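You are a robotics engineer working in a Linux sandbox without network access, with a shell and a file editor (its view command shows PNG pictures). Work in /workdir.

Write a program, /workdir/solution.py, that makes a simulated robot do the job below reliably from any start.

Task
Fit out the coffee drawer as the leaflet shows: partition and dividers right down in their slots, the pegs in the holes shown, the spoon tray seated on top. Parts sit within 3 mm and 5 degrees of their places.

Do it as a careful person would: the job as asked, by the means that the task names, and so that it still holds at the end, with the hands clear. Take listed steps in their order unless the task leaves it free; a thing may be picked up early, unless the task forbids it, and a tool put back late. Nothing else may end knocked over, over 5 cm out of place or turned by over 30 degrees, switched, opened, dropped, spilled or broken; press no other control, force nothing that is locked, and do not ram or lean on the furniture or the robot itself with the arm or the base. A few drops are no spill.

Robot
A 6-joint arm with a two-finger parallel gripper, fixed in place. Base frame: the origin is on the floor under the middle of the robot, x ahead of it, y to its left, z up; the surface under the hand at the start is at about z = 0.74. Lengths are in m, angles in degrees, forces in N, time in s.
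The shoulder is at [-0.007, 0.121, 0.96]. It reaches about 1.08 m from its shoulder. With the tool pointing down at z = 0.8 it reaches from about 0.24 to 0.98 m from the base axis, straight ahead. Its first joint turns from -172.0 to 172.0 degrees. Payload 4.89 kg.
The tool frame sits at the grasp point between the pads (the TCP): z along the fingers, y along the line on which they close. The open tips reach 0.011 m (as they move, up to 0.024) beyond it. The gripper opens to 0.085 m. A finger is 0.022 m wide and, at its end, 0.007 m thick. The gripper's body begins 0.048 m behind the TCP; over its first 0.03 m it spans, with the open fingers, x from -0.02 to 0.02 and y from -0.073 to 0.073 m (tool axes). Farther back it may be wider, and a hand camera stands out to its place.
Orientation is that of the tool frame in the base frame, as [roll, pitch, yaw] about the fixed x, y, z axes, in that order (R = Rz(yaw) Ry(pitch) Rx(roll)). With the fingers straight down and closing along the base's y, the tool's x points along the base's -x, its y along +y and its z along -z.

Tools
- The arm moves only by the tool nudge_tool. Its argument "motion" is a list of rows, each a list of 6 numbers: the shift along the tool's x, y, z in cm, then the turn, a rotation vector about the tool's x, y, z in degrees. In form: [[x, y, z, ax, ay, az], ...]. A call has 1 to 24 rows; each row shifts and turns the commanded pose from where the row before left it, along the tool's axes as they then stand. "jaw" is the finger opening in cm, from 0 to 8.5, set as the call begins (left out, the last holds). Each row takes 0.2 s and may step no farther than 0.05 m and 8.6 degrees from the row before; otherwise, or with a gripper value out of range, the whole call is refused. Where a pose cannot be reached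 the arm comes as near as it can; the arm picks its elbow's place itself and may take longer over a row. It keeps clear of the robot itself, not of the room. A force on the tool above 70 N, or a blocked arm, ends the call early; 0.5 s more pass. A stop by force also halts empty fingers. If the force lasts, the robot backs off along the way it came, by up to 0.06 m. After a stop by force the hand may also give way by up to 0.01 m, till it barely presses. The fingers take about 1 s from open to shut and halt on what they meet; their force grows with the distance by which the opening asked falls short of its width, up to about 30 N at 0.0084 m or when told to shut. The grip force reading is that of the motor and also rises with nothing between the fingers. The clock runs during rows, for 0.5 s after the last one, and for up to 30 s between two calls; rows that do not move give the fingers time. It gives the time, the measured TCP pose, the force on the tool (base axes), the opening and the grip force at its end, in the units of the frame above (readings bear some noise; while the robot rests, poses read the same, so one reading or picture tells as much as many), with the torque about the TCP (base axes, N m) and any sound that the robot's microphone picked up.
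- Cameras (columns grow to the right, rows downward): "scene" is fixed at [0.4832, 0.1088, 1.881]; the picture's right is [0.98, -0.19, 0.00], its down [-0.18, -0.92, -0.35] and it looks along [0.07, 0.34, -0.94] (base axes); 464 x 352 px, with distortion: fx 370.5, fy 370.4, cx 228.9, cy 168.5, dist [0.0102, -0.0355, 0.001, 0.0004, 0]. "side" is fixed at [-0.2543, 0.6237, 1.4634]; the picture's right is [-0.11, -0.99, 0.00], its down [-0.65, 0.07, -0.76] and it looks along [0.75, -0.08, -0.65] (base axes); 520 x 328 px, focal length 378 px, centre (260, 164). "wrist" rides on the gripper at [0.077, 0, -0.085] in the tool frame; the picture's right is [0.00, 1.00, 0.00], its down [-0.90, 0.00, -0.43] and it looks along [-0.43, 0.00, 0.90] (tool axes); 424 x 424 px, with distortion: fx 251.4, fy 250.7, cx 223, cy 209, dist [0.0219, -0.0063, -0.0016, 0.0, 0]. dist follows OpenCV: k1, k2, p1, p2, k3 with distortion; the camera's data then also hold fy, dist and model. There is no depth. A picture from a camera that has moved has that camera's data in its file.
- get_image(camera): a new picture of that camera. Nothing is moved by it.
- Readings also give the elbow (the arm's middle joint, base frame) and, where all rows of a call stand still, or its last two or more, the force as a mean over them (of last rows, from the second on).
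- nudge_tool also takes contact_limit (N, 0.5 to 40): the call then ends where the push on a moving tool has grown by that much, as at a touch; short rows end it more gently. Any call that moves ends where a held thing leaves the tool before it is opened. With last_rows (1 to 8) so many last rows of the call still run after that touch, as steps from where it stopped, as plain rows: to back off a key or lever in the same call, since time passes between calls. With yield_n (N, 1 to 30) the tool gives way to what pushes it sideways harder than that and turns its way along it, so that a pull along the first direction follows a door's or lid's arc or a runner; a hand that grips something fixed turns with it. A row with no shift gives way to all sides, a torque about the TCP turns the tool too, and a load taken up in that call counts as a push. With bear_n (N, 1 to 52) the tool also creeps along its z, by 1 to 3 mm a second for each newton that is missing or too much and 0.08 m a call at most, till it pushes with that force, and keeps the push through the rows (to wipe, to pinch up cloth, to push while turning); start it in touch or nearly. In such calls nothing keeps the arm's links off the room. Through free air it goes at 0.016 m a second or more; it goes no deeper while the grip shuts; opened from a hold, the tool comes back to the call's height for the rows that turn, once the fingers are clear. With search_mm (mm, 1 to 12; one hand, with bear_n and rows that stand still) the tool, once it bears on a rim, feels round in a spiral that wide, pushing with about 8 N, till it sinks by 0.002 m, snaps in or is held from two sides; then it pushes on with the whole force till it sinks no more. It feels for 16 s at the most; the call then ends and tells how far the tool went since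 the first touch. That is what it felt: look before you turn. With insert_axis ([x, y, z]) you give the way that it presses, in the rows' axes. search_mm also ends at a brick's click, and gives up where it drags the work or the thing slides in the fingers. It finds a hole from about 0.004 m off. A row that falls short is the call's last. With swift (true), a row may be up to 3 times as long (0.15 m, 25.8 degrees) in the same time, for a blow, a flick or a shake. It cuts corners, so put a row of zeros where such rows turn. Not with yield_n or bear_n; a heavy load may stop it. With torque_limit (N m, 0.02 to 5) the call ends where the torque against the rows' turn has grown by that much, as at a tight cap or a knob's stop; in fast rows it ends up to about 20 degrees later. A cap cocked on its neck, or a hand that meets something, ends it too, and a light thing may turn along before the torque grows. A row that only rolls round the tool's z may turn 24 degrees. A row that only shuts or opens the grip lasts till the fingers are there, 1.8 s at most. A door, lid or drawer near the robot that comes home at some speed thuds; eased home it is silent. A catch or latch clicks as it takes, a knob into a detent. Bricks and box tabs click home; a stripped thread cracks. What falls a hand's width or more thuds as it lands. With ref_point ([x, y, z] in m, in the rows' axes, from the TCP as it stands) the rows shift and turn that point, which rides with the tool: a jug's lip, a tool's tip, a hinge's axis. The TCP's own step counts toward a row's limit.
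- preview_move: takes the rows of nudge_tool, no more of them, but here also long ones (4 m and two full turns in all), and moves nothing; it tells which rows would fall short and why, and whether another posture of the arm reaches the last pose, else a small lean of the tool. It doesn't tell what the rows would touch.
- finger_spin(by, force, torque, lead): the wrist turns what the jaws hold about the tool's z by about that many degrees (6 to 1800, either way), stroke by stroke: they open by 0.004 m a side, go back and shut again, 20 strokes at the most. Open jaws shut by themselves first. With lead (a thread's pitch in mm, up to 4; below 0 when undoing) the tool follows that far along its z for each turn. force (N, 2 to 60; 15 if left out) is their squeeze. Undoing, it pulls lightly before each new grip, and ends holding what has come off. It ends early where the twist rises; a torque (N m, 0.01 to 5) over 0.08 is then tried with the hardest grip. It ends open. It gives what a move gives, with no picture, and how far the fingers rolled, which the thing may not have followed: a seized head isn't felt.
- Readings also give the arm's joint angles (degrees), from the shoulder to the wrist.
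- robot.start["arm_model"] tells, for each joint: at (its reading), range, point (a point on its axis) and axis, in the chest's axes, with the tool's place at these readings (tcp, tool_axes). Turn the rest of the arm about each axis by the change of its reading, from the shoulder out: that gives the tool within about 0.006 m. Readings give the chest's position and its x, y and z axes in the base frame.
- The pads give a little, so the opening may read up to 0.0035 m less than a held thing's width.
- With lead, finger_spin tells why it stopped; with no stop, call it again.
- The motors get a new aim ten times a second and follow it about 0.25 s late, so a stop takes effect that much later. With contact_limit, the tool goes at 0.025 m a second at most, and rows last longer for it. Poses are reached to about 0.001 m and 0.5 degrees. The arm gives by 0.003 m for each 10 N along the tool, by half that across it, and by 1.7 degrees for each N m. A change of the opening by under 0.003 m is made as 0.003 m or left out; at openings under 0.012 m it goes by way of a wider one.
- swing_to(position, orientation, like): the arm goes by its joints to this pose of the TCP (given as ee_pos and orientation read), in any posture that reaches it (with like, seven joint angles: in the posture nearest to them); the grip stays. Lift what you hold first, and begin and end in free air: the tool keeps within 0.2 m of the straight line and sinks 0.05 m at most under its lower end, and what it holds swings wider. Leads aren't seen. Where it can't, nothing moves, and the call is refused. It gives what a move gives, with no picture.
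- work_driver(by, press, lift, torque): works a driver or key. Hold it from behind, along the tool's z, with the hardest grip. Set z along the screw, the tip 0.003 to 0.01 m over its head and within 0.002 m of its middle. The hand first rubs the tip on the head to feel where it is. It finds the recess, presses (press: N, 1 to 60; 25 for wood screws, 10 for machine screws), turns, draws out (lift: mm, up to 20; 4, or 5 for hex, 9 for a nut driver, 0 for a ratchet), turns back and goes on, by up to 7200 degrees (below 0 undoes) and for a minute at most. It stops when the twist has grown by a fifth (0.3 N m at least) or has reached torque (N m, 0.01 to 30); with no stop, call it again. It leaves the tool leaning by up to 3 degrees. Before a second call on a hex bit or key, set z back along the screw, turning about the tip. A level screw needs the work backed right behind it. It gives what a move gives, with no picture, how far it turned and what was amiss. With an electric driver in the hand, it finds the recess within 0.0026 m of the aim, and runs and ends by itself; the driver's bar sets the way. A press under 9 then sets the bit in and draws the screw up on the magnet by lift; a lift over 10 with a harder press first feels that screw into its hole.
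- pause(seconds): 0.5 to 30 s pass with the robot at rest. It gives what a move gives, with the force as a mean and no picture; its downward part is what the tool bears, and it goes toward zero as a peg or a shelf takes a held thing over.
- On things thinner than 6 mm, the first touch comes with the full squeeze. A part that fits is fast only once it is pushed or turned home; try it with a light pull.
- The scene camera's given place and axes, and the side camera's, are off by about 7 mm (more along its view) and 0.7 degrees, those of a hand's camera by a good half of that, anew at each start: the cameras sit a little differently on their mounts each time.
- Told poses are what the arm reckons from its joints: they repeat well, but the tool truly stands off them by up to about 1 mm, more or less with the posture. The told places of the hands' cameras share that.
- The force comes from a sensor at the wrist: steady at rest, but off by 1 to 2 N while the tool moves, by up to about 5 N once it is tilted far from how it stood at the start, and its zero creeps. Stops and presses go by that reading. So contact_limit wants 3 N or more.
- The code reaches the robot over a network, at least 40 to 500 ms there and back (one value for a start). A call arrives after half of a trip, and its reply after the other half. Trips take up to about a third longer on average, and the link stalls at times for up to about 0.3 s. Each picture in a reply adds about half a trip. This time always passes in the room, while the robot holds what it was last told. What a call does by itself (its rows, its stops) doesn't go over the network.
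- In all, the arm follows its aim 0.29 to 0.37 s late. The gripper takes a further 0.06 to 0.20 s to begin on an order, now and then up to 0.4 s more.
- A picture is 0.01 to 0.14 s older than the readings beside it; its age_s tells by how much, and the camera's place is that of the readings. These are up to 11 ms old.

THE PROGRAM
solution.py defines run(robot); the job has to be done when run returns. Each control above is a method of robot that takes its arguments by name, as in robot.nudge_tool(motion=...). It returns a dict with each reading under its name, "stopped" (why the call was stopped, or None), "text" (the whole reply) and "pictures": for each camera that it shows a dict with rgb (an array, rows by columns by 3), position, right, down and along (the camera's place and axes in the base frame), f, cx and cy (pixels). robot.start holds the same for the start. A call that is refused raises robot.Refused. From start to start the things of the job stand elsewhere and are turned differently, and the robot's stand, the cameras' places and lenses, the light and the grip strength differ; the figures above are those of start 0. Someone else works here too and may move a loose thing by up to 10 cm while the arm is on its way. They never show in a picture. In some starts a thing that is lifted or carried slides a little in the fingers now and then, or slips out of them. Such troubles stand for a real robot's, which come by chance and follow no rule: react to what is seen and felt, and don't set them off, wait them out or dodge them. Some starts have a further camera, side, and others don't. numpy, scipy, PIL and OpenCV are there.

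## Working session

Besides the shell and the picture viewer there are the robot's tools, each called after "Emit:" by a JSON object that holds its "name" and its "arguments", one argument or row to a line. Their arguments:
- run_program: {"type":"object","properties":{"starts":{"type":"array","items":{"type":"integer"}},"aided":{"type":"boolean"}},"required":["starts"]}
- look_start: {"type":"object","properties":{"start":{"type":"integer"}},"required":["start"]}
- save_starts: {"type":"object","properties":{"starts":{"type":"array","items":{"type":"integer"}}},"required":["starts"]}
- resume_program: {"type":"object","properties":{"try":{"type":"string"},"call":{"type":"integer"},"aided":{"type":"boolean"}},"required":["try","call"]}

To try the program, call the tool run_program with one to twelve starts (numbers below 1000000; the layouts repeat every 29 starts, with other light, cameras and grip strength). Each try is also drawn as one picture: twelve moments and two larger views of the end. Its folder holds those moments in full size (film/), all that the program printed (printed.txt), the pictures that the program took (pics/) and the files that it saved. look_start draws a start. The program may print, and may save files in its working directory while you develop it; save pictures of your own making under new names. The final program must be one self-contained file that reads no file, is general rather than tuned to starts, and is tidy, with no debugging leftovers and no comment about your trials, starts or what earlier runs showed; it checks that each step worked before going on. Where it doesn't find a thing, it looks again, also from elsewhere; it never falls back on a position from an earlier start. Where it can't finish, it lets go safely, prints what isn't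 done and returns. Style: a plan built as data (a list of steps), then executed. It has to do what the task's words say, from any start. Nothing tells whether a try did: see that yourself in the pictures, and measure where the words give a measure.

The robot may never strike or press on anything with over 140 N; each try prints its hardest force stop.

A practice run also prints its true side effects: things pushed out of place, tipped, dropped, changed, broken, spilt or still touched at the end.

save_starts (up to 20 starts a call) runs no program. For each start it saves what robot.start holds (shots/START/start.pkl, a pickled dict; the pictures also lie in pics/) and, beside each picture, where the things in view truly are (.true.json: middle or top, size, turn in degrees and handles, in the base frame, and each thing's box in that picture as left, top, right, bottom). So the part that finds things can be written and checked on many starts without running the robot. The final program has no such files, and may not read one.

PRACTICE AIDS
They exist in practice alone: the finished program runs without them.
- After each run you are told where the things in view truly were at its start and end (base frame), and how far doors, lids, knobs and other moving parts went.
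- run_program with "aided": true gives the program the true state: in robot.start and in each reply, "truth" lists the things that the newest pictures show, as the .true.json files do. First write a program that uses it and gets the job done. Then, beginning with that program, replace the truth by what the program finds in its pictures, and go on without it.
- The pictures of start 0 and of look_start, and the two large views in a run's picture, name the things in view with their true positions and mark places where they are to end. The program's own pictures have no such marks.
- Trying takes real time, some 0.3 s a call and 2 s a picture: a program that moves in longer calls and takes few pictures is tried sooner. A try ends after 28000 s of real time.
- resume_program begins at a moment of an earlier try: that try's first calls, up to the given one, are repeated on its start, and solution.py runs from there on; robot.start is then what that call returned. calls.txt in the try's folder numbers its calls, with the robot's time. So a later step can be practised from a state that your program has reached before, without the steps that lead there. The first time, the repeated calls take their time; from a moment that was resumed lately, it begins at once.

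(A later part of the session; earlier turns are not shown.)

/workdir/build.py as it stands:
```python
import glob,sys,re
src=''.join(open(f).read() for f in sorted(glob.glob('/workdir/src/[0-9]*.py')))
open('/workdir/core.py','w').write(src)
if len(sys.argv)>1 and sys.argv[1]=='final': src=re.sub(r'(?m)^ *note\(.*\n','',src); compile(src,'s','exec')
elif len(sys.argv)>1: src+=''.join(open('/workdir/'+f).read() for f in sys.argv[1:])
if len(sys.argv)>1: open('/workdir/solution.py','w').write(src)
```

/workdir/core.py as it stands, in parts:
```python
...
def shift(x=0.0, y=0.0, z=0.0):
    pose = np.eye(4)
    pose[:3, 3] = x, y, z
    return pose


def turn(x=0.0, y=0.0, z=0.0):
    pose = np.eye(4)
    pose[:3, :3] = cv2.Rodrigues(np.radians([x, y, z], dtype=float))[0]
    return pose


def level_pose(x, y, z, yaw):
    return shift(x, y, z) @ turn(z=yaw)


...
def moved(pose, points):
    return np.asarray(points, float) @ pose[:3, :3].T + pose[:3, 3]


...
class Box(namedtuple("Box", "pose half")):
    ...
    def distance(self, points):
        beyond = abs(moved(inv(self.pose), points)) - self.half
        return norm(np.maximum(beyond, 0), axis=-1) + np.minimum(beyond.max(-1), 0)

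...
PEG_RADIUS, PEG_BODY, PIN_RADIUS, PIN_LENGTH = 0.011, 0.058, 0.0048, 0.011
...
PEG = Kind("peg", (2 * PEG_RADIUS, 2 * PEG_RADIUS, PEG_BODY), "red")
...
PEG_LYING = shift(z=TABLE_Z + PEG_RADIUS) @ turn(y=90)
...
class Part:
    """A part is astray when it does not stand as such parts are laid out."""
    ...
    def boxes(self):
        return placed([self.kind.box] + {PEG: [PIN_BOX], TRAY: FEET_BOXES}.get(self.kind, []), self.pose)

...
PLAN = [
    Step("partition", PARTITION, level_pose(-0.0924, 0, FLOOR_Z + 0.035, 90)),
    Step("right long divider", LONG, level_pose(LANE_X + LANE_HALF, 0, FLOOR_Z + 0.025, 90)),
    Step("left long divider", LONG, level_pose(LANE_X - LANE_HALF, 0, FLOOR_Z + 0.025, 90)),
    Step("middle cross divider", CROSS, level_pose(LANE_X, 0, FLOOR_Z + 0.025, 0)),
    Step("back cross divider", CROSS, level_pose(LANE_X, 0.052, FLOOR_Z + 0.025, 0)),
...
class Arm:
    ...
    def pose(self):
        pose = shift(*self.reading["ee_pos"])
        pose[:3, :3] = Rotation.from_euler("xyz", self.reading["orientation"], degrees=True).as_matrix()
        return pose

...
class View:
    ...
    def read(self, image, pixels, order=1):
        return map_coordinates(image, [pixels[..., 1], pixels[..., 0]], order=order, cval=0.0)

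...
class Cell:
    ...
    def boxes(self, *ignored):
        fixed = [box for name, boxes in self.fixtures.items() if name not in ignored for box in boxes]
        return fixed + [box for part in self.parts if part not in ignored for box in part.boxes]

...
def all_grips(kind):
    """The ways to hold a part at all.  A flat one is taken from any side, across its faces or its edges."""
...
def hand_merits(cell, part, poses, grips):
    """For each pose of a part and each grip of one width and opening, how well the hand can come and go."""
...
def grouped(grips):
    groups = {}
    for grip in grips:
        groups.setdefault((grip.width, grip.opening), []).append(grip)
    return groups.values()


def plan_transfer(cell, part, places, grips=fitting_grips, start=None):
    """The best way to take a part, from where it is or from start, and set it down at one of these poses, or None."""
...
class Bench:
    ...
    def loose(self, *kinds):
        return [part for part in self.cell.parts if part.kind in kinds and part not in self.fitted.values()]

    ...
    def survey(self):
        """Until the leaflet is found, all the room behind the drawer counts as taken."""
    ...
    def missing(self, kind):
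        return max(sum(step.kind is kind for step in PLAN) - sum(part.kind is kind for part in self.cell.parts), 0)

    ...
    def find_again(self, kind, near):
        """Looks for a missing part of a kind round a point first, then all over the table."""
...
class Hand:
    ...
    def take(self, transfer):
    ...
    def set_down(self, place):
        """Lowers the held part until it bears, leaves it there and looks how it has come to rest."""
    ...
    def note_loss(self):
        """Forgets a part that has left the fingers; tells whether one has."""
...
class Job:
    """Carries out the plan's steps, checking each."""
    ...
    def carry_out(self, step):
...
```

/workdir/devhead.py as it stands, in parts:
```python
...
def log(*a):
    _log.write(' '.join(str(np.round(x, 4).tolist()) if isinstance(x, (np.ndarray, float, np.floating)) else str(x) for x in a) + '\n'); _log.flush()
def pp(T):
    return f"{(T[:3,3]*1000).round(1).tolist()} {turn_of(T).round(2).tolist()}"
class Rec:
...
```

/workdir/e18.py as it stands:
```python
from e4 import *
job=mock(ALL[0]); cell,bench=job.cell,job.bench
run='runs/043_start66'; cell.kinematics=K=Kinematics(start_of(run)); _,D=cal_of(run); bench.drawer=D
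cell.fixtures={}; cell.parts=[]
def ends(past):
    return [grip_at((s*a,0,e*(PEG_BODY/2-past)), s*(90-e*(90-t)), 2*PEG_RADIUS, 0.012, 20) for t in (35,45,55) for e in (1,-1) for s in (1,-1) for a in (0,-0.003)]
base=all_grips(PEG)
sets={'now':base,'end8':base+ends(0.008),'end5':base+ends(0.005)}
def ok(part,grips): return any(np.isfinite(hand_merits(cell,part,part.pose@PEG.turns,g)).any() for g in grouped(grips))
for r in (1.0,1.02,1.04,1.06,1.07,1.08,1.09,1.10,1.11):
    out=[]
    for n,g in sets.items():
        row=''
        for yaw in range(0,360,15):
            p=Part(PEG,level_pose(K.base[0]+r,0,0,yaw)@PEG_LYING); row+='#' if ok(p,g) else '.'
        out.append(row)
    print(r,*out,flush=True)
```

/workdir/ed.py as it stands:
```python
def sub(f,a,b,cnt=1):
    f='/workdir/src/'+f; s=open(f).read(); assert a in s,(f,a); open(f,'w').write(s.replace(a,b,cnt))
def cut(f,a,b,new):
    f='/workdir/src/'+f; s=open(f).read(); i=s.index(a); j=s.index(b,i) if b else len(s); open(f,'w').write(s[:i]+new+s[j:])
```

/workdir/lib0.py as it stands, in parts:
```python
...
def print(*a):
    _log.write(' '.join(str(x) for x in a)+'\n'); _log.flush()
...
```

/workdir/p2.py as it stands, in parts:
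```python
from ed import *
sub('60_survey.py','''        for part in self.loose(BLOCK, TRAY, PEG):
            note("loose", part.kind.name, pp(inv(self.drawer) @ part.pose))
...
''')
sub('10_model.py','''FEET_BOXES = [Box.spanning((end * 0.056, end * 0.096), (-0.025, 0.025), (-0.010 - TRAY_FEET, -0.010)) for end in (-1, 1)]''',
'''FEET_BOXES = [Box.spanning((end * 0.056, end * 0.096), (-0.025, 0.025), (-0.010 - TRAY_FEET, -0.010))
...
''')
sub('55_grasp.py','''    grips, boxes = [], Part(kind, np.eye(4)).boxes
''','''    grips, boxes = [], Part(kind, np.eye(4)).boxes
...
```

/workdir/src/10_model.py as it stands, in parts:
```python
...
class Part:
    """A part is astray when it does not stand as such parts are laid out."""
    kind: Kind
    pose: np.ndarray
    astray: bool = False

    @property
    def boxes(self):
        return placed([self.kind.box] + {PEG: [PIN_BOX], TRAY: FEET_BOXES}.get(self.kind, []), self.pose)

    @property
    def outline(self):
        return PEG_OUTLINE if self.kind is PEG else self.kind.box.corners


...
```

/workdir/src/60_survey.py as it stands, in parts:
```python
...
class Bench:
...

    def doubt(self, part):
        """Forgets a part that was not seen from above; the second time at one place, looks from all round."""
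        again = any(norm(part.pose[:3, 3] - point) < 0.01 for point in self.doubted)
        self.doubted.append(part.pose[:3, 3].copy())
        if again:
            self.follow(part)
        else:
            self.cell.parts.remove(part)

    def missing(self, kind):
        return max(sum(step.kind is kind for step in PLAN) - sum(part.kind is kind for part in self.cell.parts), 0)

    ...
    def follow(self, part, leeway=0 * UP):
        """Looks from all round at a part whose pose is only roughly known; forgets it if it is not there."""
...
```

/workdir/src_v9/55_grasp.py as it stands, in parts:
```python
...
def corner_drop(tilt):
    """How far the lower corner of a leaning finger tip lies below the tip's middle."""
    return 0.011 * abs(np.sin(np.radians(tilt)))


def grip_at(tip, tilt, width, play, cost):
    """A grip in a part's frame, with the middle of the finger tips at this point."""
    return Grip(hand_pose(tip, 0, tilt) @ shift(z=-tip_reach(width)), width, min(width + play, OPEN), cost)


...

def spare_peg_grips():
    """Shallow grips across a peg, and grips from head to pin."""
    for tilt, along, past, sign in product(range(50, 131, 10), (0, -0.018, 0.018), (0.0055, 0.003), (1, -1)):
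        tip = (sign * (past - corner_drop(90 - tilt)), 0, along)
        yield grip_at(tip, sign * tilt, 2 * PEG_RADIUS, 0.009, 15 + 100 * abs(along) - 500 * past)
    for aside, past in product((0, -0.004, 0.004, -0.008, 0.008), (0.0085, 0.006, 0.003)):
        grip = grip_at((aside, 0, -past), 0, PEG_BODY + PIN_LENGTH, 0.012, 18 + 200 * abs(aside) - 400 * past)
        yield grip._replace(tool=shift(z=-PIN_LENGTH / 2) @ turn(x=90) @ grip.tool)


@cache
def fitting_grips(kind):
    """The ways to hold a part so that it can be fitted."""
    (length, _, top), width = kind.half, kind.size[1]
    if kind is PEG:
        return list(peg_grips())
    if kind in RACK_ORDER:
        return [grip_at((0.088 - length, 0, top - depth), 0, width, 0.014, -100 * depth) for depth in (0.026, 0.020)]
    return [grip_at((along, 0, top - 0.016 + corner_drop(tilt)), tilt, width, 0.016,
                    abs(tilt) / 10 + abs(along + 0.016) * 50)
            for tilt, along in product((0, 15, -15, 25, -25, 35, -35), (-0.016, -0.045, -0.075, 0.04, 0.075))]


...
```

```bash
cd /workdir && cat > p.py <<'EOF'
from ed import *
cut('55_grasp.py', 'def spare_peg_grips():', '@cache\ndef fitting_grips', '''def spare_peg_grips():
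    """Shallow grips across a peg, grips on its very ends, and grips from head to pin."""
    for tilt, along, past, sign in product(range(50, 131, 10), (0, -0.018, 0.018), (0.0055, 0.003), (1, -1)):
        tip = (sign * (past - corner_drop(90 - tilt)), 0, along)
        yield grip_at(tip, sign * tilt, 2 * PEG_RADIUS, 0.009, 15 + 100 * abs(along) - 500 * past)
    for tilt, end, sign in product((35, 45), (1, -1), (1, -1)):
        yield grip_at((0, 0, end * (PEG_BODY / 2 - 0.006)), sign * (90 + end * (tilt - 90)), 2 * PEG_RADIUS, 0.022, 24)
    for aside, past, roll in product((0, -0.004, 0.004, -0.008, 0.008), (0.0085, 0.006, 0.003), (90, -90)):
        grip = grip_at((aside, 0, -past), 0, PEG_BODY + PIN_LENGTH, 0.012, 18 + 200 * abs(aside) - 400 * past)
        yield grip._replace(tool=shift(z=-PIN_LENGTH / 2) @ turn(x=roll) @ grip.tool)


''')
EOF
python3 p.py && python3 build.py devhead.py dev.py && sed -i "s/^sets=.*/sets={'now':base}/" e18.py && timeout 560 python3 e18.py
```

```text
1.0 ########################
1.02 ########################
1.04 ########################
1.06 ####.###.#######.###.###
1.07 ####..#...######..#...##
1.08 ###.......#####.......##
1.09 ###.......#####.......##
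1.1 ##.........###.........#
1.11 ........................
```

```bash
cd /workdir && cat > x7.py <<'EOF'

def run(robot):
    robot = Rec(robot); job = Job(robot); bench, hand, cell = job.bench, job.hand, job.cell
    best = Job.best_transfer
    try:
        bench.survey()
        for step, (r, yaw) in zip(PLAN[6:10], ((1.092, 0), (1.092, 180), (1.03, 270), (1.035, 90))):
            Job.best_transfer = best
            bearing = 25
            far = shift(*cell.kinematics.base[:2]) @ turn(z=bearing) @ level_pose(r, 0, 0, yaw) @ PEG_LYING
            for _ in range(5):
                try:
                    if cell.held: hand.set_down(hand.origin)
                    if bench.missing(PEG): bench.find_again(PEG, hand.last_seen)
                    pegs = sorted(bench.loose(PEG), key=lambda p: -p.pose[0, 3])
                    tr = next(filter(None, (plan_transfer(cell, p, far @ PEG.turns, all_grips) for p in pegs)), None)
                    if tr:
                        log("OUT", r, yaw, pp(tr.grip.tool)); hand.take(tr); hand.set_down(tr.place); break
                    spots = np.array([bench.drawer @ level_pose(x, -0.25, 0, a) @ PEG_LYING for x in (0, -0.1) for a in range(0, 360, 30)])
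                    good = [s @ PEG.turns for s in spots if plan_transfer(cell, pegs[0], far @ PEG.turns, all_grips, start=s)]
                    tr = plan_transfer(cell, pegs[0], np.reshape(good, (-1, 4, 4)), all_grips)
                    log("VIA", len(good)); hand.take(tr); hand.set_down(tr.place)
                except Trouble as t:
                    log("TROUBLE", t); hand.note_loss()
            stages, restage = Job.stages, Job.restage
            def newest(parts): return [max(parts, key=cell.parts.index)]
            Job.best_transfer = lambda self, parts, places, grips: best(self, newest(parts), places, grips)
            Job.restage = lambda self, parts, places: restage(self, newest(parts), places)
            log("STEP", step.label, pp(newest(bench.loose(PEG))[0].pose)); job.carry_out(step); print("done", r, yaw)
            Job.restage = restage
    except Exception:
        log(_tb.format_exc()); print(_tb.format_exc())
EOF
python3 build.py devhead.py x7.py && python3 lint.py
```

```text
unknown attrs ['SIGNS']
unused ['_b', '_time'] []
```

Emit:
{"name": "run_program", "arguments": {
  "starts": [19,77],
  "aided": true
}}

```text
start 19: the program ran to its end; ended at 64 s after 32 calls; force stops 0; side effects: none; picture: runs/047_start19/film.png
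truly, at the start (base frame, m): coffee drawer middle [0.557, 0.469, 0.793], turned -47.0 degrees; drawer partition middle [0.317, 0.605, 0.781], turned 54.0 degrees; long divider middle [0.288, 0.626, 0.771], turned 54.0 degrees; long divider middle [0.258, 0.647, 0.771], turned 54.0 degrees; cross divider middle [0.229, 0.668, 0.771], turned 54.0 degrees; cross divider middle [0.2, 0.689, 0.771], turned 54.0 degrees; cross divider middle [0.171, 0.71, 0.771], turned 54.0 degrees; saucer peg middle [0.766, 0.16, 0.774], turned -137.0 degrees; saucer peg middle [0.766, 0.295, 0.783], turned -37.0 degrees; saucer peg middle [0.84, 0.319, 0.774], turned -25.0 degrees; saucer peg middle [0.913, 0.508, 0.774], turned 173.0 degrees; spoon tray middle [0.948, 0.255, 0.754], turned 87.0 degrees
truly, at the end (base frame, m): coffee drawer middle [0.557, 0.469, 0.793], turned -47.0 degrees; drawer partition middle [0.317, 0.605, 0.781], turned 54.0 degrees; long divider middle [0.288, 0.626, 0.771], turned 54.0 degrees; long divider middle [0.258, 0.647, 0.771], turned 54.0 degrees; cross divider middle [0.229, 0.668, 0.771], turned 54.0 degrees; cross divider middle [0.2, 0.689, 0.771], turned 54.0 degrees; cross divider middle [0.171, 0.71, 0.771], turned 54.0 degrees; saucer peg middle [0.766, 0.16, 0.774], turned -137.0 degrees; saucer peg middle [0.766, 0.295, 0.783], turned -37.0 degrees; saucer peg middle [0.84, 0.319, 0.774], turned -25.0 degrees; saucer peg middle [0.913, 0.508, 0.774], turned 173.0 degrees; spoon tray middle [0.948, 0.255, 0.754], turned 87.0 degrees; drilled peg block middle [0.782, 0.317, 0.75], turned -37.0 degrees; leaflet middle [0.752, 0.716, 0.949], turned -37.0 degrees
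Traceback (most recent call last):
  File "solution.py", line 2348, in run
    log("VIA", len(good)); hand.take(tr); hand.set_down(tr.place)
                           ~~~~~~~~~^^^^
  File "solution.py", line 1818, in take
    cell, arm, part, grip = self.cell, self.arm, transfer.part, transfer.grip
                                                 ^^^^^^^^^^^^^
AttributeError: 'NoneType' object has no attribute 'part'

start 77: the program ran to its end; ended at 56 s after 32 calls; force stops 0; side effects: none; picture: runs/047_start77/film.png
truly, at the start (base frame, m): coffee drawer middle [0.557, 0.469, 0.793], turned -47.0 degrees; drawer partition middle [0.317, 0.605, 0.781], turned 54.0 degrees; long divider middle [0.288, 0.626, 0.771], turned 54.0 degrees; long divider middle [0.258, 0.647, 0.771], turned 54.0 degrees; cross divider middle [0.229, 0.668, 0.771], turned 54.0 degrees; cross divider middle [0.2, 0.689, 0.771], turned 54.0 degrees; cross divider middle [0.171, 0.71, 0.771], turned 54.0 degrees; saucer peg middle [0.766, 0.16, 0.774], turned -137.0 degrees; saucer peg middle [0.766, 0.295, 0.783], turned -37.0 degrees; saucer peg middle [0.84, 0.319, 0.774], turned -25.0 degrees; saucer peg middle [0.913, 0.508, 0.774], turned 173.0 degrees; spoon tray middle [0.948, 0.255, 0.754], turned 87.0 degrees; drilled peg block middle [0.782, 0.317, 0.75], turned -37.0 degrees
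truly, at the end (base frame, m): coffee drawer middle [0.557, 0.469, 0.793], turned -47.0 degrees; drawer partition middle [0.317, 0.605, 0.781], turned 54.0 degrees; long divider middle [0.288, 0.626, 0.771], turned 54.0 degrees; long divider middle [0.258, 0.647, 0.771], turned 54.0 degrees; cross divider middle [0.229, 0.668, 0.771], turned 54.0 degrees; cross divider middle [0.2, 0.689, 0.771], turned 54.0 degrees; cross divider middle [0.171, 0.71, 0.771], turned 54.0 degrees; saucer peg middle [0.766, 0.16, 0.774], turned -137.0 degrees; saucer peg middle [0.766, 0.295, 0.783], turned -37.0 degrees; saucer peg middle [0.84, 0.319, 0.774], turned -25.0 degrees; saucer peg middle [0.913, 0.508, 0.774], turned 173.0 degrees; spoon tray middle [0.948, 0.255, 0.754], turned 87.0 degrees; drilled peg block middle [0.782, 0.317, 0.75], turned -37.0 degrees; leaflet middle [0.752, 0.716, 0.949], turned -37.0 degrees
Traceback (most recent call last):
  File "solution.py", line 2348, in run
    log("VIA", len(good)); hand.take(tr); hand.set_down(tr.place)
                           ~~~~~~~~~^^^^
  File "solution.py", line 1818, in take
    cell, arm, part, grip = self.cell, self.arm, transfer.part, transfer.grip
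                                                 ^^^^^^^^^^^^^
AttributeError: 'NoneType' object has no attribute 'part'
```

```bash
cd /workdir && cat > p.py <<'EOF'
s=open('/workdir/x7.py').read()
s=s.replace('''            bearing = 25
            far = shift(*cell.kinematics.base[:2]) @ turn(z=bearing) @ level_pose(r, 0, 0, yaw) @ PEG_LYING
''','''            def able(far):
                p = Part(PEG, far); x, y, _ = moved(inv(bench.drawer), far[:3, 3])
                return 0.15 < x < 0.46 and -0.3 < y < 0.3 and all(b.distance(far[:3, 3]) > 0.05 for b in cell.boxes()) and any(np.isfinite(hand_merits(cell, p, far @ PEG.turns, g)).any() for g in grouped(all_grips(PEG)))
            fars = [shift(*cell.kinematics.base[:2]) @ turn(z=b) @ level_pose(rr, 0, 0, yaw) @ PEG_LYING for rr in np.arange(r, 0.98, -0.008) for b in range(-90, 60, 3)]
            far = next(filter(able, fars), None)
            if far is None: print("none", r, yaw); continue
            r = round(norm((far[:3, 3] - cell.kinematics.base)[:2]), 3)
''').replace('''log("VIA", len(good)); ''','''log("VIA", len(good), tr is None); ''')
open('/workdir/x7.py','w').write(s)
EOF
python3 p.py; python3 build.py devhead.py x7.py && python3 lint.py
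```

```text
unknown attrs ['SIGNS']
unused ['_b', '_time'] []
```

Emit:
{"name": "run_program", "arguments": {
  "starts": [16,0],
  "aided": true
}}

```text
start 16: the program ran to its end; ended at 1421 s after 572 calls; force stops 0; side effects: none; picture: runs/048_start16/film.png
truly, at the start (base frame, m): coffee drawer middle [0.719, -0.051, 0.793], turned -89.0 degrees; drawer partition middle [0.721, 0.213, 0.781], turned 18.0 degrees; long divider middle [0.71, 0.247, 0.771], turned 18.0 degrees; long divider middle [0.699, 0.281, 0.771], turned 18.0 degrees; cross divider middle [0.688, 0.315, 0.771], turned 18.0 degrees; cross divider middle [0.677, 0.35, 0.771], turned 18.0 degrees; cross divider middle [0.665, 0.384, 0.771], turned 18.0 degrees; saucer peg middle [0.536, -0.308, 0.774], turned -17.0 degrees; saucer peg middle [0.756, -0.328, 0.783], turned -91.0 degrees; saucer peg middle [0.837, -0.39, 0.751], turned -168.0 degrees; saucer peg middle [1.011, -0.315, 0.774], turned -174.0 degrees; spoon tray middle [0.727, -0.506, 0.754], turned -122.0 degrees; slotted divider holder middle [0.693, 0.298, 0.75], turned -72.0 degrees
truly, at the end (base frame, m): coffee drawer middle [0.72, -0.051, 0.793], turned -89.0 degrees; drawer partition middle [0.721, 0.213, 0.781], turned 18.0 degrees; long divider middle [0.71, 0.247, 0.771], turned 18.0 degrees; long divider middle [0.699, 0.281, 0.771], turned 18.0 degrees; cross divider middle [0.688, 0.315, 0.771], turned 18.0 degrees; cross divider middle [0.677, 0.35, 0.771], turned 18.0 degrees; cross divider middle [0.665, 0.384, 0.771], turned 18.0 degrees; saucer peg middle [0.702, -0.191, 0.787], turned 93.0 degrees; saucer peg middle [0.798, -0.189, 0.787], turned -8.0 degrees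; saucer peg middle [0.7, -0.096, 0.787], turned -85.0 degrees; saucer peg middle [0.796, -0.094, 0.787], turned 121.0 degrees; spoon tray middle [0.727, -0.506, 0.754], turned -122.0 degrees; drilled peg block middle [0.783, -0.329, 0.75], turned -91.0 degrees; leaflet middle [1.038, -0.025, 0.949], turned -82.0 degrees
done 1.092 0
done 1.092 180
front left peg: the peg is not where it was
done 1.03 270
front right peg: stopped in row 17: the held thing left the tool; the commanded pose is now the measured one
front right peg: stopped in row 3: the held thing left the tool; the commanded pose is now the measured one
front right peg: stopped in row 13: the held thing left the tool; the commanded pose is now the measured one
done 1.035 90

start 0: the program ran to its end; ended at 1333 s after 483 calls; force stops 0; side effects: none; picture: runs/048_start0/film.png
truly, at the start (base frame, m): coffee drawer middle [0.564, 0.464, 0.793], turned -44.0 degrees; drawer partition middle [0.324, 0.658, 0.781], turned 33.0 degrees; long divider middle [0.305, 0.689, 0.771], turned 33.0 degrees; long divider middle [0.285, 0.719, 0.771], turned 33.0 degrees; cross divider middle [0.266, 0.749, 0.771], turned 33.0 degrees; cross divider middle [0.246, 0.779, 0.771], turned 33.0 degrees; cross divider middle [0.226, 0.809, 0.771], turned 33.0 degrees; saucer peg middle [0.691, 0.199, 0.751], turned -46.0 degrees; saucer peg middle [0.824, 0.213, 0.774], turned 97.0 degrees; saucer peg middle [0.814, 0.327, 0.783], turned -46.0 degrees; saucer peg middle [0.938, 0.515, 0.774], turned -103.0 degrees; spoon tray middle [0.959, 0.22, 0.754], turned -158.0 degrees; drilled peg block middle [0.794, 0.308, 0.75], turned -46.0 degrees; leaflet middle [0.752, 0.716, 0.949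], turned -37.0 degrees
truly, at the end (base frame, m): coffee drawer middle [0.564, 0.464, 0.793], turned -44.0 degrees; drawer partition middle [0.324, 0.658, 0.781], turned 33.0 degrees; long divider middle [0.305, 0.689, 0.771], turned 33.0 degrees; long divider middle [0.285, 0.719, 0.771], turned 33.0 degrees; cross divider middle [0.266, 0.749, 0.771], turned 33.0 degrees; cross divider middle [0.246, 0.779, 0.771], turned 33.0 degrees; cross divider middle [0.226, 0.809, 0.771], turned 33.0 degrees; saucer peg middle [0.651, 0.352, 0.787], turned 123.0 degrees; saucer peg middle [0.649, 0.487, 0.787], turned 76.0 degrees; saucer peg middle [0.717, 0.421, 0.787], turned -120.0 degrees; saucer peg middle [0.582, 0.418, 0.787], turned -121.0 degrees; spoon tray middle [0.959, 0.22, 0.754], turned -158.0 degrees; drilled peg block middle [0.794, 0.308, 0.75], turned -46.0 degrees; leaflet middle [0.752, 0.716, 0.949], turned -37.0 degrees
done 1.084 0
back right peg: stopped in row 24: the held thing left the tool; the commanded pose is now the measured one
done 1.092 180
front left peg: stopped in row 3: the held thing left the tool; the commanded pose is now the measured one
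done 1.03 270
done 1.035 90
```

```bash
cd /workdir && for s in 16 0; do echo == $s; grep -E "^(OUT|VIA|STEP|take|STAGE|FOUND|NOT FOUND|TROUBLE|LOST|DRAG)" runs/048_start$s/log.txt | cut -c1-125; done
```

```text
== 16
VIA 9 False
take peg [-15.0, 0.0, 18.6] [0.0, 140.0, 0.0] 0.044 1.578
FOUND peg [-0.1, -249.5, 751.6] [1.28, 93.24, 0.37] 0.9602 [499.3, -146.4, 751.6] [71.82, 71.12, -66.65]
OUT 1.092 0 [-15.0, 0.0, -31.6] [0.0, 40.0, 0.0]
take peg [-15.0, 0.0, -31.6] [0.0, 40.0, 0.0] 0.044 -14.2501
TROUBLE the peg is not where it was
FOUND peg [0.1, -249.5, 751.0] [71.75, 71.57, 67.73] 0.9453 [499.3, -146.7, 751.0] [93.23, 0.7, 0.79]
OUT 1.092 0 [-15.0, 0.0, -31.6] [0.0, 40.0, 0.0]
take peg [-15.0, 0.0, -31.6] [0.0, 40.0, 0.0] 0.044 -14.1481
FOUND peg [0.2, -249.5, 750.4] [-1.48, 91.18, -2.49] 0.9433 [499.4, -146.7, 750.4] [68.66, 72.19, -70.31]
TROUBLE the peg is not where it was
OUT 1.092 0 [-15.0, 0.0, -31.6] [0.0, 40.0, 0.0]
take peg [-15.0, 0.0, -31.6] [0.0, 40.0, 0.0] 0.044 -14.1501
FOUND peg [-0.0, -249.5, 751.5] [103.25, 42.05, 98.67] 0.9469 [499.3, -146.5, 751.5] [87.24, -35.84, 34.97]
TROUBLE the peg is not where it was
OUT 1.092 0 [-15.0, 0.0, -31.6] [0.0, 40.0, 0.0]
take peg [-15.0, 0.0, -31.6] [0.0, 40.0, 0.0] 0.044 -14.15
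FOUND peg [0.1, -249.6, 750.9] [9.9, 91.75, 8.72] 0.9497 [499.2, -146.7, 750.9] [75.86, 62.2, -59.28]
TROUBLE the peg is not where it was
STEP back left peg [499.2, -146.7, 751.0] [68.93, 69.51, -68.93]
take peg [-15.0, 0.0, 18.6] [0.0, 140.0, 0.0] 0.044 1.5673
OUT 1.092 180 [15.0, 0.0, 27.6] [-0.0, -140.0, -0.0]
take peg [15.0, 0.0, 27.6] [-0.0, -140.0, -0.0] 0.044 -0.6375
FOUND peg [455.9, 219.0, 752.3] [50.5, -72.22, 32.65] 0.857 [975.7, -594.1, 752.3] [-14.69, -87.51, -38.41]
STEP back right peg [975.7, -594.1, 751.0] [-108.17, 32.65, 108.17]
STAGE [200.0, -280.0, 751.0] [69.28, -69.28, 69.28]
take peg [17.1, 0.0, 40.1] [-0.0, -135.0, -0.0] 0.044 -18.3084
FOUND peg [204.8, -284.4, 751.4] [89.6, -4.28, 4.8] 0.8561 [468.0, -351.9, 751.4] [65.45, -70.74, -64.16]
take peg [-15.0, 0.0, 18.6] [0.0, 140.0, 0.0] 0.044 1.3661
VIA 21 False
take peg [-16.8, 0.0, 4.2] [0.0, 100.0, 0.0] 0.044 -4.5026
FOUND peg [-100.0, -249.6, 751.0] [-84.52, 39.15, 38.65] 0.9184 [497.4, -46.5, 751.0] [-32.53, 86.31, -30.55]
OUT 1.03 270 [8.0, 10.7, -5.5] [-0.0, 127.28, -127.28]
take peg [8.0, 10.7, -5.5] [-0.0, 127.28, -127.28] 0.081 -10.5539
TROUBLE stopped in row 1: the held thing left the tool; the commanded pose is now the measured one
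LOST peg [422.3, 167.5, 802.1] [99.8, 9.66, 77.31]
FOUND peg [415.1, 157.8, 752.0] [-113.21, 70.08, -119.89] 0.9569 [913.9, -554.4, 752.0] [24.86, -101.63, 67.91]
OUT 1.03 270 [8.0, 13.7, -5.5] [-0.0, 127.28, -127.28]
take peg [8.0, 13.7, -5.5] [-0.0, 127.28, -127.28] 0.081 -10.4096
FOUND peg [420.7, 168.0, 751.1] [111.81, -12.43, 94.38] 0.9504 [924.2, -559.8, 751.1] [60.71, -74.54, 31.35]
STEP front left peg [924.2, -559.8, 751.0] [90.86, 52.26, -90.86]
STAGE [200.0, -280.0, 751.0] [88.19, 36.53, 58.11]
take peg [4.0, 13.7, -5.5] [-0.0, 127.28, -127.28] 0.081 -10.2096
FOUND peg [196.6, -283.8, 751.8] [87.29, 39.84, 54.52] 0.8976 [468.5, -343.7, 751.8] [85.91, -31.21, -14.2]
take peg [-15.0, 0.0, 18.6] [0.0, 140.0, 0.0] 0.044 1.3421
TROUBLE front left peg Trouble('the peg is not where it was')
FOUND peg [252.3, -311.2, 751.4] [-101.21, 59.01, -112.75] 0.92 [442.1, -399.9, 751.4] [27.53, -100.88, 87.36]
take peg [-15.0, 0.0, 18.6] [0.0, 140.0, 0.0] 0.044 1.4028
VIA 21 False
take peg [-15.0, 0.0, 18.6] [0.0, 140.0, 0.0] 0.044 1.6805
FOUND peg [0.3, -249.5, 750.9] [11.49, 92.0, 12.63] 0.9548 [499.3, -146.8, 750.9] [76.53, 60.62, -55.4]
OUT 1.035 90 [-0.0, -13.7, -5.5] [0.0, 127.28, 127.28]
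take peg [-0.0, -13.7, -5.5] [0.0, 127.28, 127.28] 0.081 -11.1145
FOUND peg [423.1, 169.0, 751.0] [-101.16, -8.33, 77.28] 0.9592 [925.2, -562.2, 751.0] [-70.12, 58.39, 9.99]
STEP front right peg [925.2, -562.2, 751.0] [-44.13, 81.93, 44.13]
STAGE [200.0, -230.0, 751.0] [-80.93, -46.72, 46.72]
take peg [4.0, -13.7, -5.5] [0.0, 127.28, 127.28] 0.081 -10.0947
FOUND peg [204.8, -220.7, 752.0] [-108.51, 10.52, 98.12] 0.9404 [531.7, -350.8, 752.0] [-59.45, 70.93, 33.29]
take peg [-16.6, 0.0, 2.6] [0.0, 130.0, 0.0] 0.044 -3.901
TROUBLE front right peg Trouble('stopped in row 17: the held thing left the tool; the commanded pose is now the measured one'
LOST peg [62.1, -31.3, 838.5] [0.14, -0.42, -14.58]
TROUBLE front right peg Trouble('stopped in row 3: the held thing left the tool; the commanded pose is now the measured one')
FOUND peg [72.8, -34.3, 803.2] [11.05, 6.22, 68.34] 0.4208 [715.7, -215.5, 803.2] [11.59, -3.13, -20.31]
take peg [15.0, 0.0, 18.6] [-0.0, -140.0, -0.0] 0.044 -0.0695
TROUBLE front right peg Trouble('stopped in row 13: the held thing left the tool; the commanded pose is now the measured one'
LOST peg [32.0, -31.5, 834.3] [-0.03, 0.22, 135.06]
FOUND peg [37.9, -68.6, 774.7] [107.47, -16.09, 98.51] 0.3962 [680.8, -181.2, 774.7] [55.47, -73.63, 33.51]
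STAGE [100.0, -230.0, 751.0] [0.0, -90.0, -0.0]
take peg [20.1, 0.0, -15.6] [0.0, -50.0, 0.0] 0.031 -6.6303
FOUND peg [99.7, -228.3, 751.1] [-63.42, -70.83, 65.44] 0.9333 [522.3, -245.8, 751.1] [-88.11, -5.65, -4.12]
take peg [-15.0, 0.0, 18.6] [0.0, 140.0, 0.0] 0.044 1.2352
== 0
VIA 11 False
take peg [-15.0, 0.0, 18.6] [0.0, 140.0, 0.0] 0.044 1.5283
FOUND peg [1.2, -255.4, 750.9] [-39.28, 84.35, -38.53] 0.9492 [472.7, 234.6, 750.9] [-5.11, 99.27, -71.59]
OUT 1.084 0 [-20.1, 0.0, -33.6] [0.0, 50.0, 0.0]
take peg [-20.1, 0.0, -33.6] [0.0, 50.0, 0.0] 0.031 -8.8859
TROUBLE the peg is not where it was
FOUND peg [-53.6, -228.6, 750.9] [88.26, 50.87, 76.94] 0.9636 [451.9, 291.9, 750.9] [93.76, 13.08, 44.43]
VIA 7 False
take peg [-16.6, 0.0, 2.6] [0.0, 130.0, 0.0] 0.044 -1.0265
FOUND peg [1.0, -249.2, 750.9] [106.33, -33.62, -107.11] 0.9087 [476.8, 239.1, 750.9] [-94.65, 78.21, 123.71]
OUT 1.084 0 [-20.1, 0.0, -33.6] [0.0, 50.0, 0.0]
take peg [-20.1, 0.0, -33.6] [0.0, 50.0, 0.0] 0.031 -9.1109
FOUND peg [325.6, 271.9, 750.8] [-60.57, 73.6, 39.07] 0.8024 [1072.4, 388.1, 750.8] [-27.83, 88.59, 5.37]
STEP back left peg [1072.4, 388.1, 751.0] [-16.41, 88.91, 16.41]
STAGE [200.0, -230.0, 751.0] [-46.72, 80.93, 46.72]
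take peg [-20.1, 0.0, -33.6] [0.0, 50.0, 0.0] 0.031 -8.8221
FOUND peg [201.6, -229.2, 751.4] [-58.93, 72.01, 32.13] 0.821 [635.0, 114.0, 751.4] [-27.15, 87.29, -2.01]
take peg [-15.0, 0.0, 18.6] [0.0, 140.0, 0.0] 0.044 1.7751
OUT 1.092 180 [-17.1, 0.0, 40.1] [0.0, 135.0, 0.0]
take peg [-17.1, 0.0, 40.1] [0.0, 135.0, 0.0] 0.044 -21.2486
FOUND peg [430.3, 225.3, 751.3] [83.54, 68.36, -107.63] 0.8242 [1115.2, 281.8, 751.3] [-115.56, -35.94, 127.59]
STEP back right peg [1115.2, 281.8, 751.0] [119.6, 15.13, -119.6]
STAGE [200.0, -230.0, 751.0] [-46.72, 80.93, 46.72]
take peg [-17.1, 0.0, 40.1] [0.0, 135.0, 0.0] 0.044 -22.3191
FOUND peg [200.8, -229.5, 751.4] [-48.26, 80.83, 43.67] 0.8982 [634.1, 114.4, 751.4] [-13.99, 90.15, 9.66]
take peg [-15.0, 0.0, 18.6] [0.0, 140.0, 0.0] 0.044 1.8023
TROUBLE back right peg Trouble('stopped in row 24: the held thing left the tool; the commanded pose is now the measured one')
LOST peg [25.3, 29.2, 933.4] [0.0, -0.0, 44.84]
FOUND peg [25.6, 23.7, 803.2] [-1.02, 0.63, -132.59] 0.3545 [684.2, 418.2, 803.2] [-0.87, 1.18, -176.62]
take peg [-0.0, 0.0, 24.2] [0.0, 180.0, 0.0] 0.044 7.7442
OUT 1.03 270 [4.0, 13.7, -5.5] [-0.0, 127.28, -127.28]
take peg [4.0, 13.7, -5.5] [-0.0, 127.28, -127.28] 0.081 -10.0698
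FOUND peg [439.8, 141.4, 750.2] [106.71, -3.41, 88.6] 0.9446 [1063.8, 214.9, 750.2] [89.3, -39.48, 57.21]
STEP front left peg [1063.8, 214.9, 751.0] [59.15, 75.19, -59.15]
STAGE [200.0, -230.0, 751.0] [80.93, 46.72, 46.72]
take peg [4.0, 13.7, -5.5] [-0.0, 127.28, -127.28] 0.081 -10.0845
FOUND peg [195.7, -238.4, 751.5] [28.53, 87.04, -18.66] 0.9439 [624.3, 111.5, 751.5] [61.62, 73.0, -52.45]
take peg [-15.0, 0.0, 18.6] [0.0, 140.0, 0.0] 0.044 1.3133
TROUBLE front left peg Trouble('stopped in row 3: the held thing left the tool; the commanded pose is now the measured one')
LOST peg [-47.7, -47.6, 848.8] [0.06, -0.11, -15.2]
VIA 21 False
take peg [-15.0, 0.0, 18.6] [0.0, 140.0, 0.0] 0.044 -0.4029
FOUND peg [1.1, -249.3, 751.2] [15.96, 92.11, 16.15] 0.9528 [476.9, 239.0, 751.2] [49.37, 79.48, -17.71]
OUT 1.035 90 [-0.0, -13.7, -5.5] [0.0, 127.28, 127.28]
take peg [-0.0, -13.7, -5.5] [0.0, 127.28, 127.28] 0.081 -11.1271
FOUND peg [443.7, 144.3, 750.7] [-36.59, -84.9, -17.82] 0.9684 [1068.6, 214.3, 750.7] [-68.5, -67.72, -51.42]
STEP front right peg [1068.6, 214.3, 751.0] [-77.41, 63.65, 77.41]
STAGE [200.0, -230.0, 751.0] [-80.93, -46.72, 46.72]
take peg [4.0, -13.7, -5.5] [0.0, 127.28, 127.28] 0.081 -10.0858
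FOUND peg [214.3, -204.6, 751.1] [-53.05, -73.6, 8.81] 0.9141 [661.2, 122.9, 751.1] [-77.53, -48.82, -25.57]
STAGE [200.0, -230.0, 751.0] [-46.72, 80.93, 46.72]
take peg [-17.5, 0.0, 12.1] [0.0, 120.0, 0.0] 0.044 -2.0808
FOUND peg [193.7, -226.3, 751.9] [-95.99, -13.78, -58.64] 0.865 [631.2, 121.7, 751.9] [-103.15, 25.43, -90.17]
take peg [-15.0, 0.0, 18.6] [0.0, 140.0, 0.0] 0.044 1.6057
```

```bash
cd /workdir && grep -E -B2 "^seen" runs/048_start16/log.txt | grep -E "image|seen" | head -16 | cut -c1-120; cat t8.py | head -20
```

```text
#34 image wrist
seen peg [-0.7, 2.6, 0.0] [0.0, 0.0, 0.0] 0.9097 131
#56 image wrist
seen peg [0.0, -0.2, 0.6] [0.01, 0.0, -0.0] 0.5472 58
#80 image wrist
seen peg [0.0, -0.0, 1.0] [0.65, -0.0, -0.0] 0.5524 58
#82 image wrist
seen peg [0.0, 0.0, 0.0] [0.0, 0.0, 0.0] 0.0 0
#96 image wrist
seen peg [0.0, -0.2, -1.6] [0.09, -0.0, -0.0] 0.581 61
#98 image wrist
seen peg [0.0, 0.0, 0.0] [-0.0, 0.0, -0.0] 0.0 0
#112 image wrist
seen peg [0.0, -0.1, -1.1] [-0.27, 0.0, 0.0] 0.4673 50
#126 image wrist
seen peg [0.0, 0.2, -0.2] [0.27, 0.0, -0.0] 0.9402 110
from off import *
import sys
# t8.py cols scale run:n run:n ...
cols=int(sys.argv[1]); s=float(sys.argv[2]); ims=[]
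for a in sys.argv[3:]:
    run,ns=a.split(':')
    for n in ns.split(','):
        v=load('runs/'+run,int(n)); im=cv2.resize(cv2.resize(v.raw[...,::-1],(424,424)),None,fx=s,fy=s,interpolation=cv2.INTER_CUBIC)
        cv2.putText(im,n,(5,18),0,0.6,(0,255,255),2); ims.append(im)
while len(ims)%cols: ims.append(ims[0]*0)
cv2.imwrite('v/a.png',np.vstack([np.hstack(ims[i:i+cols]) for i in range(0,len(ims),cols)]))
```

```bash
cd /workdir && python3 t8.py 3 1 048_start16:56,80,82 && grep -E "^#(55|79|81|82) " runs/048_start16/log.txt | cut -c1-220
```

```text
#55 nudge rows=11  t=150.4 p=[0.4984, -0.088, 0.8527] o=[-179.9, 49.9, 90.7] F=[-1.7, -1.7, 1.6] M=[0.29, -0.11, 0.25] gap=0.0444 g=0.0 J=[-4.9, 22.4, 0.0, 132.6, 161.5, 139.6, 81.5]  {"joints allow a turn about the tool
#79 nudge rows=11  t=210.9 p=[0.4982, -0.0885, 0.8528] o=[180.0, 50.0, 90.9] F=[-1.7, -2.2, 1.2] M=[0.29, -0.14, 0.25] gap=0.0441 g=0.0 J=[-4.9, 22.5, 0.0, 132.9, 162.2, 139.6, 81.0]  {"joints allow a turn about the tool
#81 nudge rows=3  t=212.7 p=[0.4988, -0.0891, 0.8008] o=[-179.9, 49.9, 90.4] F=[-1.7, -1.1, 1.3] M=[0.21, -0.12, 0.25] gap=0.0441 g=0.1 J=[-5.0, 31.4, 0.0, 132.8, 170.4, 139.6, 81.7]  {"joints allow a turn about the tool
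#82 image wrist
```

View /workdir/v/a.png

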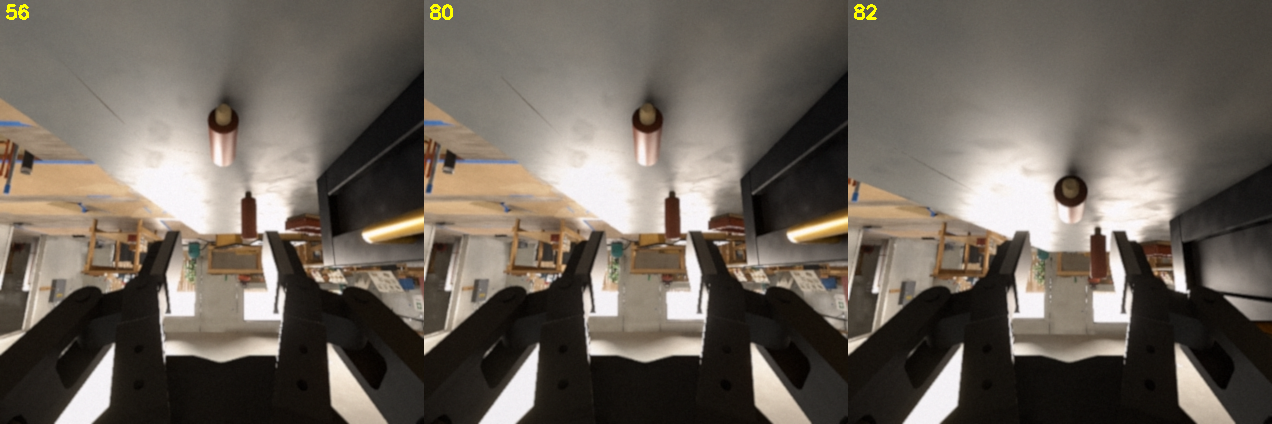

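```bash
cd /workdir && cat > p.py <<'EOF'
from ed import *
cut('60_survey.py', '    def doubt(self, part):', '    def missing(self, kind):', '''    def doubt(self, part):
        """Forgets a part that a close look missed; the second time at one place, goes by a look from all round."""
        again = any(norm(part.pose[:3, 3] - point) < 0.01 for point in self.doubted)
        self.doubted.append(part.pose[:3, 3].copy())
        if not again:
            self.cell.parts.remove(part)
        elif self.follow(part):
            self.cell.parts[-1].astray = True

''')
sub('10_model.py', '''    """A part is astray when it does not stand as such parts are laid out."""''',
 '''    """A part is astray when it does not stand as such parts are laid out, or one look cannot place it."""''')
EOF
python3 p.py; python3 build.py devhead.py x7.py && python3 lint.py
```

```text
unknown attrs ['SIGNS']
unused ['_b', '_time'] []
```

Emit:
{"name": "run_program", "arguments": {
  "starts": [16],
  "aided": true
}}

```text
start 16: the program ran to its end; ended at 1128 s after 438 calls; force stops 0; side effects: none; picture: runs/049_start16/film.png
truly, at the start (base frame, m): coffee drawer middle [0.719, -0.051, 0.793], turned -89.0 degrees; drawer partition middle [0.721, 0.213, 0.781], turned 18.0 degrees; long divider middle [0.71, 0.247, 0.771], turned 18.0 degrees; long divider middle [0.699, 0.281, 0.771], turned 18.0 degrees; cross divider middle [0.688, 0.315, 0.771], turned 18.0 degrees; cross divider middle [0.677, 0.35, 0.771], turned 18.0 degrees; cross divider middle [0.665, 0.384, 0.771], turned 18.0 degrees; saucer peg middle [0.536, -0.308, 0.774], turned -17.0 degrees; saucer peg middle [0.756, -0.328, 0.783], turned -91.0 degrees; saucer peg middle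 [0.837, -0.39, 0.751], turned -168.0 degrees; saucer peg middle [1.011, -0.315, 0.774], turned -174.0 degrees; spoon tray middle [0.727, -0.506, 0.754], turned -122.0 degrees; slotted divider holder middle [0.693, 0.298, 0.75], turned -72.0 degrees
truly, at the end (base frame, m): coffee drawer middle [0.719, -0.051, 0.793], turned -89.0 degrees; drawer partition middle [0.721, 0.213, 0.781], turned 18.0 degrees; long divider middle [0.71, 0.247, 0.771], turned 18.0 degrees; long divider middle [0.699, 0.281, 0.771], turned 18.0 degrees; cross divider middle [0.688, 0.315, 0.771], turned 18.0 degrees; cross divider middle [0.677, 0.35, 0.771], turned 18.0 degrees; cross divider middle [0.665, 0.384, 0.771], turned 18.0 degrees; saucer peg middle [0.701, -0.191, 0.787], turned -74.0 degrees; saucer peg middle [0.797, -0.19, 0.787], turned -179.0 degrees; saucer peg middle [0.699, -0.096, 0.787], turned 121.0 degrees; saucer peg middle [0.795, -0.094, 0.787], turned -120.0 degrees; spoon tray middle [0.727, -0.506, 0.754], turned -122.0 degrees; drilled peg block middle [0.783, -0.329, 0.75], turned -91.0 degrees; leaflet middle [1.038, -0.025, 0.949], turned -82.0 degrees
done 1.092 0
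done 1.092 180
done 1.03 270
done 1.035 90
```

```bash
cd /workdir && grep -E "^(OUT|VIA|STEP|take|STAGE|FOUND|NOT FOUND|TROUBLE|LOST|DRAG|seen)" runs/049_start16/log.txt | cut -c1-110 | head -30
```

```text
VIA 9 False
take peg [-15.0, 0.0, 18.6] [0.0, 140.0, 0.0] 0.044 1.5777
seen peg [-1.0, 2.4, 0.0] [0.0, 0.0, -0.0] 0.9514 137
FOUND peg [1.2, -249.9, 750.9] [2.74, 92.65, 1.94] 0.951 [498.9, -147.2, 750.9] [72.34, 69.25, -65.53]
OUT 1.092 0 [-15.0, 0.0, -31.6] [0.0, 40.0, 0.0]
take peg [-15.0, 0.0, -31.6] [0.0, 40.0, 0.0] 0.044 -14.2554
seen peg [0.0, -0.0, 0.8] [0.85, 0.0, -0.0] 0.5143 54
TROUBLE the peg is not where it was
FOUND peg [1.3, -249.8, 750.8] [-129.49, 3.18, -122.47] 0.9501 [499.0, -147.3, 750.8] [70.88, -73.3, 70.2]
OUT 1.092 0 [-17.1, 0.0, -40.1] [0.0, 45.0, 0.0]
take peg [-17.1, 0.0, -40.1] [0.0, 45.0, 0.0] 0.044 -18.7633
seen peg [0.0, -0.0, 1.9] [0.79, -0.0, -0.0] 0.5306 52
FOUND peg [1.2, -249.7, 750.3] [21.46, 90.39, 20.13] 0.9477 [499.0, -147.2, 750.3] [81.43, 51.06, -48.32]
TROUBLE the peg is not where it was
OUT 1.092 0 [-17.1, 0.0, -40.1] [0.0, 45.0, 0.0]
take peg [-17.1, 0.0, -40.1] [0.0, 45.0, 0.0] 0.044 -18.9112
FOUND peg [456.7, 220.8, 751.5] [-44.75, 82.13, 42.03] 0.7078 [976.6, -595.3, 751.5] [25.27, 88.34, -27.26]
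STEP back left peg [976.6, -595.3, 751.0] [26.2, 87.2, -26.2]
STAGE [200.0, -280.0, 751.0] [90.73, 52.38, -90.73]
take peg [-17.1, 0.0, -40.1] [0.0, 45.0, 0.0] 0.044 -19.1064
seen peg [0.0, -0.0, 0.9] [-0.1, 0.0, 0.0] 0.7653 75
seen peg [0.0, 0.4, 1.9] [-0.91, -0.0, 0.0] 0.6292 56
FOUND peg [202.3, -277.3, 750.9] [78.38, -44.1, -1.4] 0.8727 [474.7, -348.7, 750.9] [27.17, -94.24, -69.97]
take peg [16.6, 0.0, 15.6] [-0.0, -130.0, -0.0] 0.044 0.5713
seen peg [0.0, 0.1, -0.9] [0.12, 0.0, -0.0] 0.8957 103
seen peg [0.0, 0.0, -1.0] [-0.34, 0.0, 0.0] 0.8909 98
OUT 1.092 180 [17.1, 0.0, 40.1] [-0.0, -135.0, -0.0]
take peg [17.1, 0.0, 40.1] [-0.0, -135.0, -0.0] 0.044 -17.2886
seen peg [-1.9, -1.1, 0.0] [0.0, 0.0, -0.0] 0.9625 77
FOUND peg [448.5, 224.2, 751.9] [11.06, -95.5, 78.19] 0.8618 [979.9, -587.0, 751.9] [-53.21, -68.24, 8.48]
```

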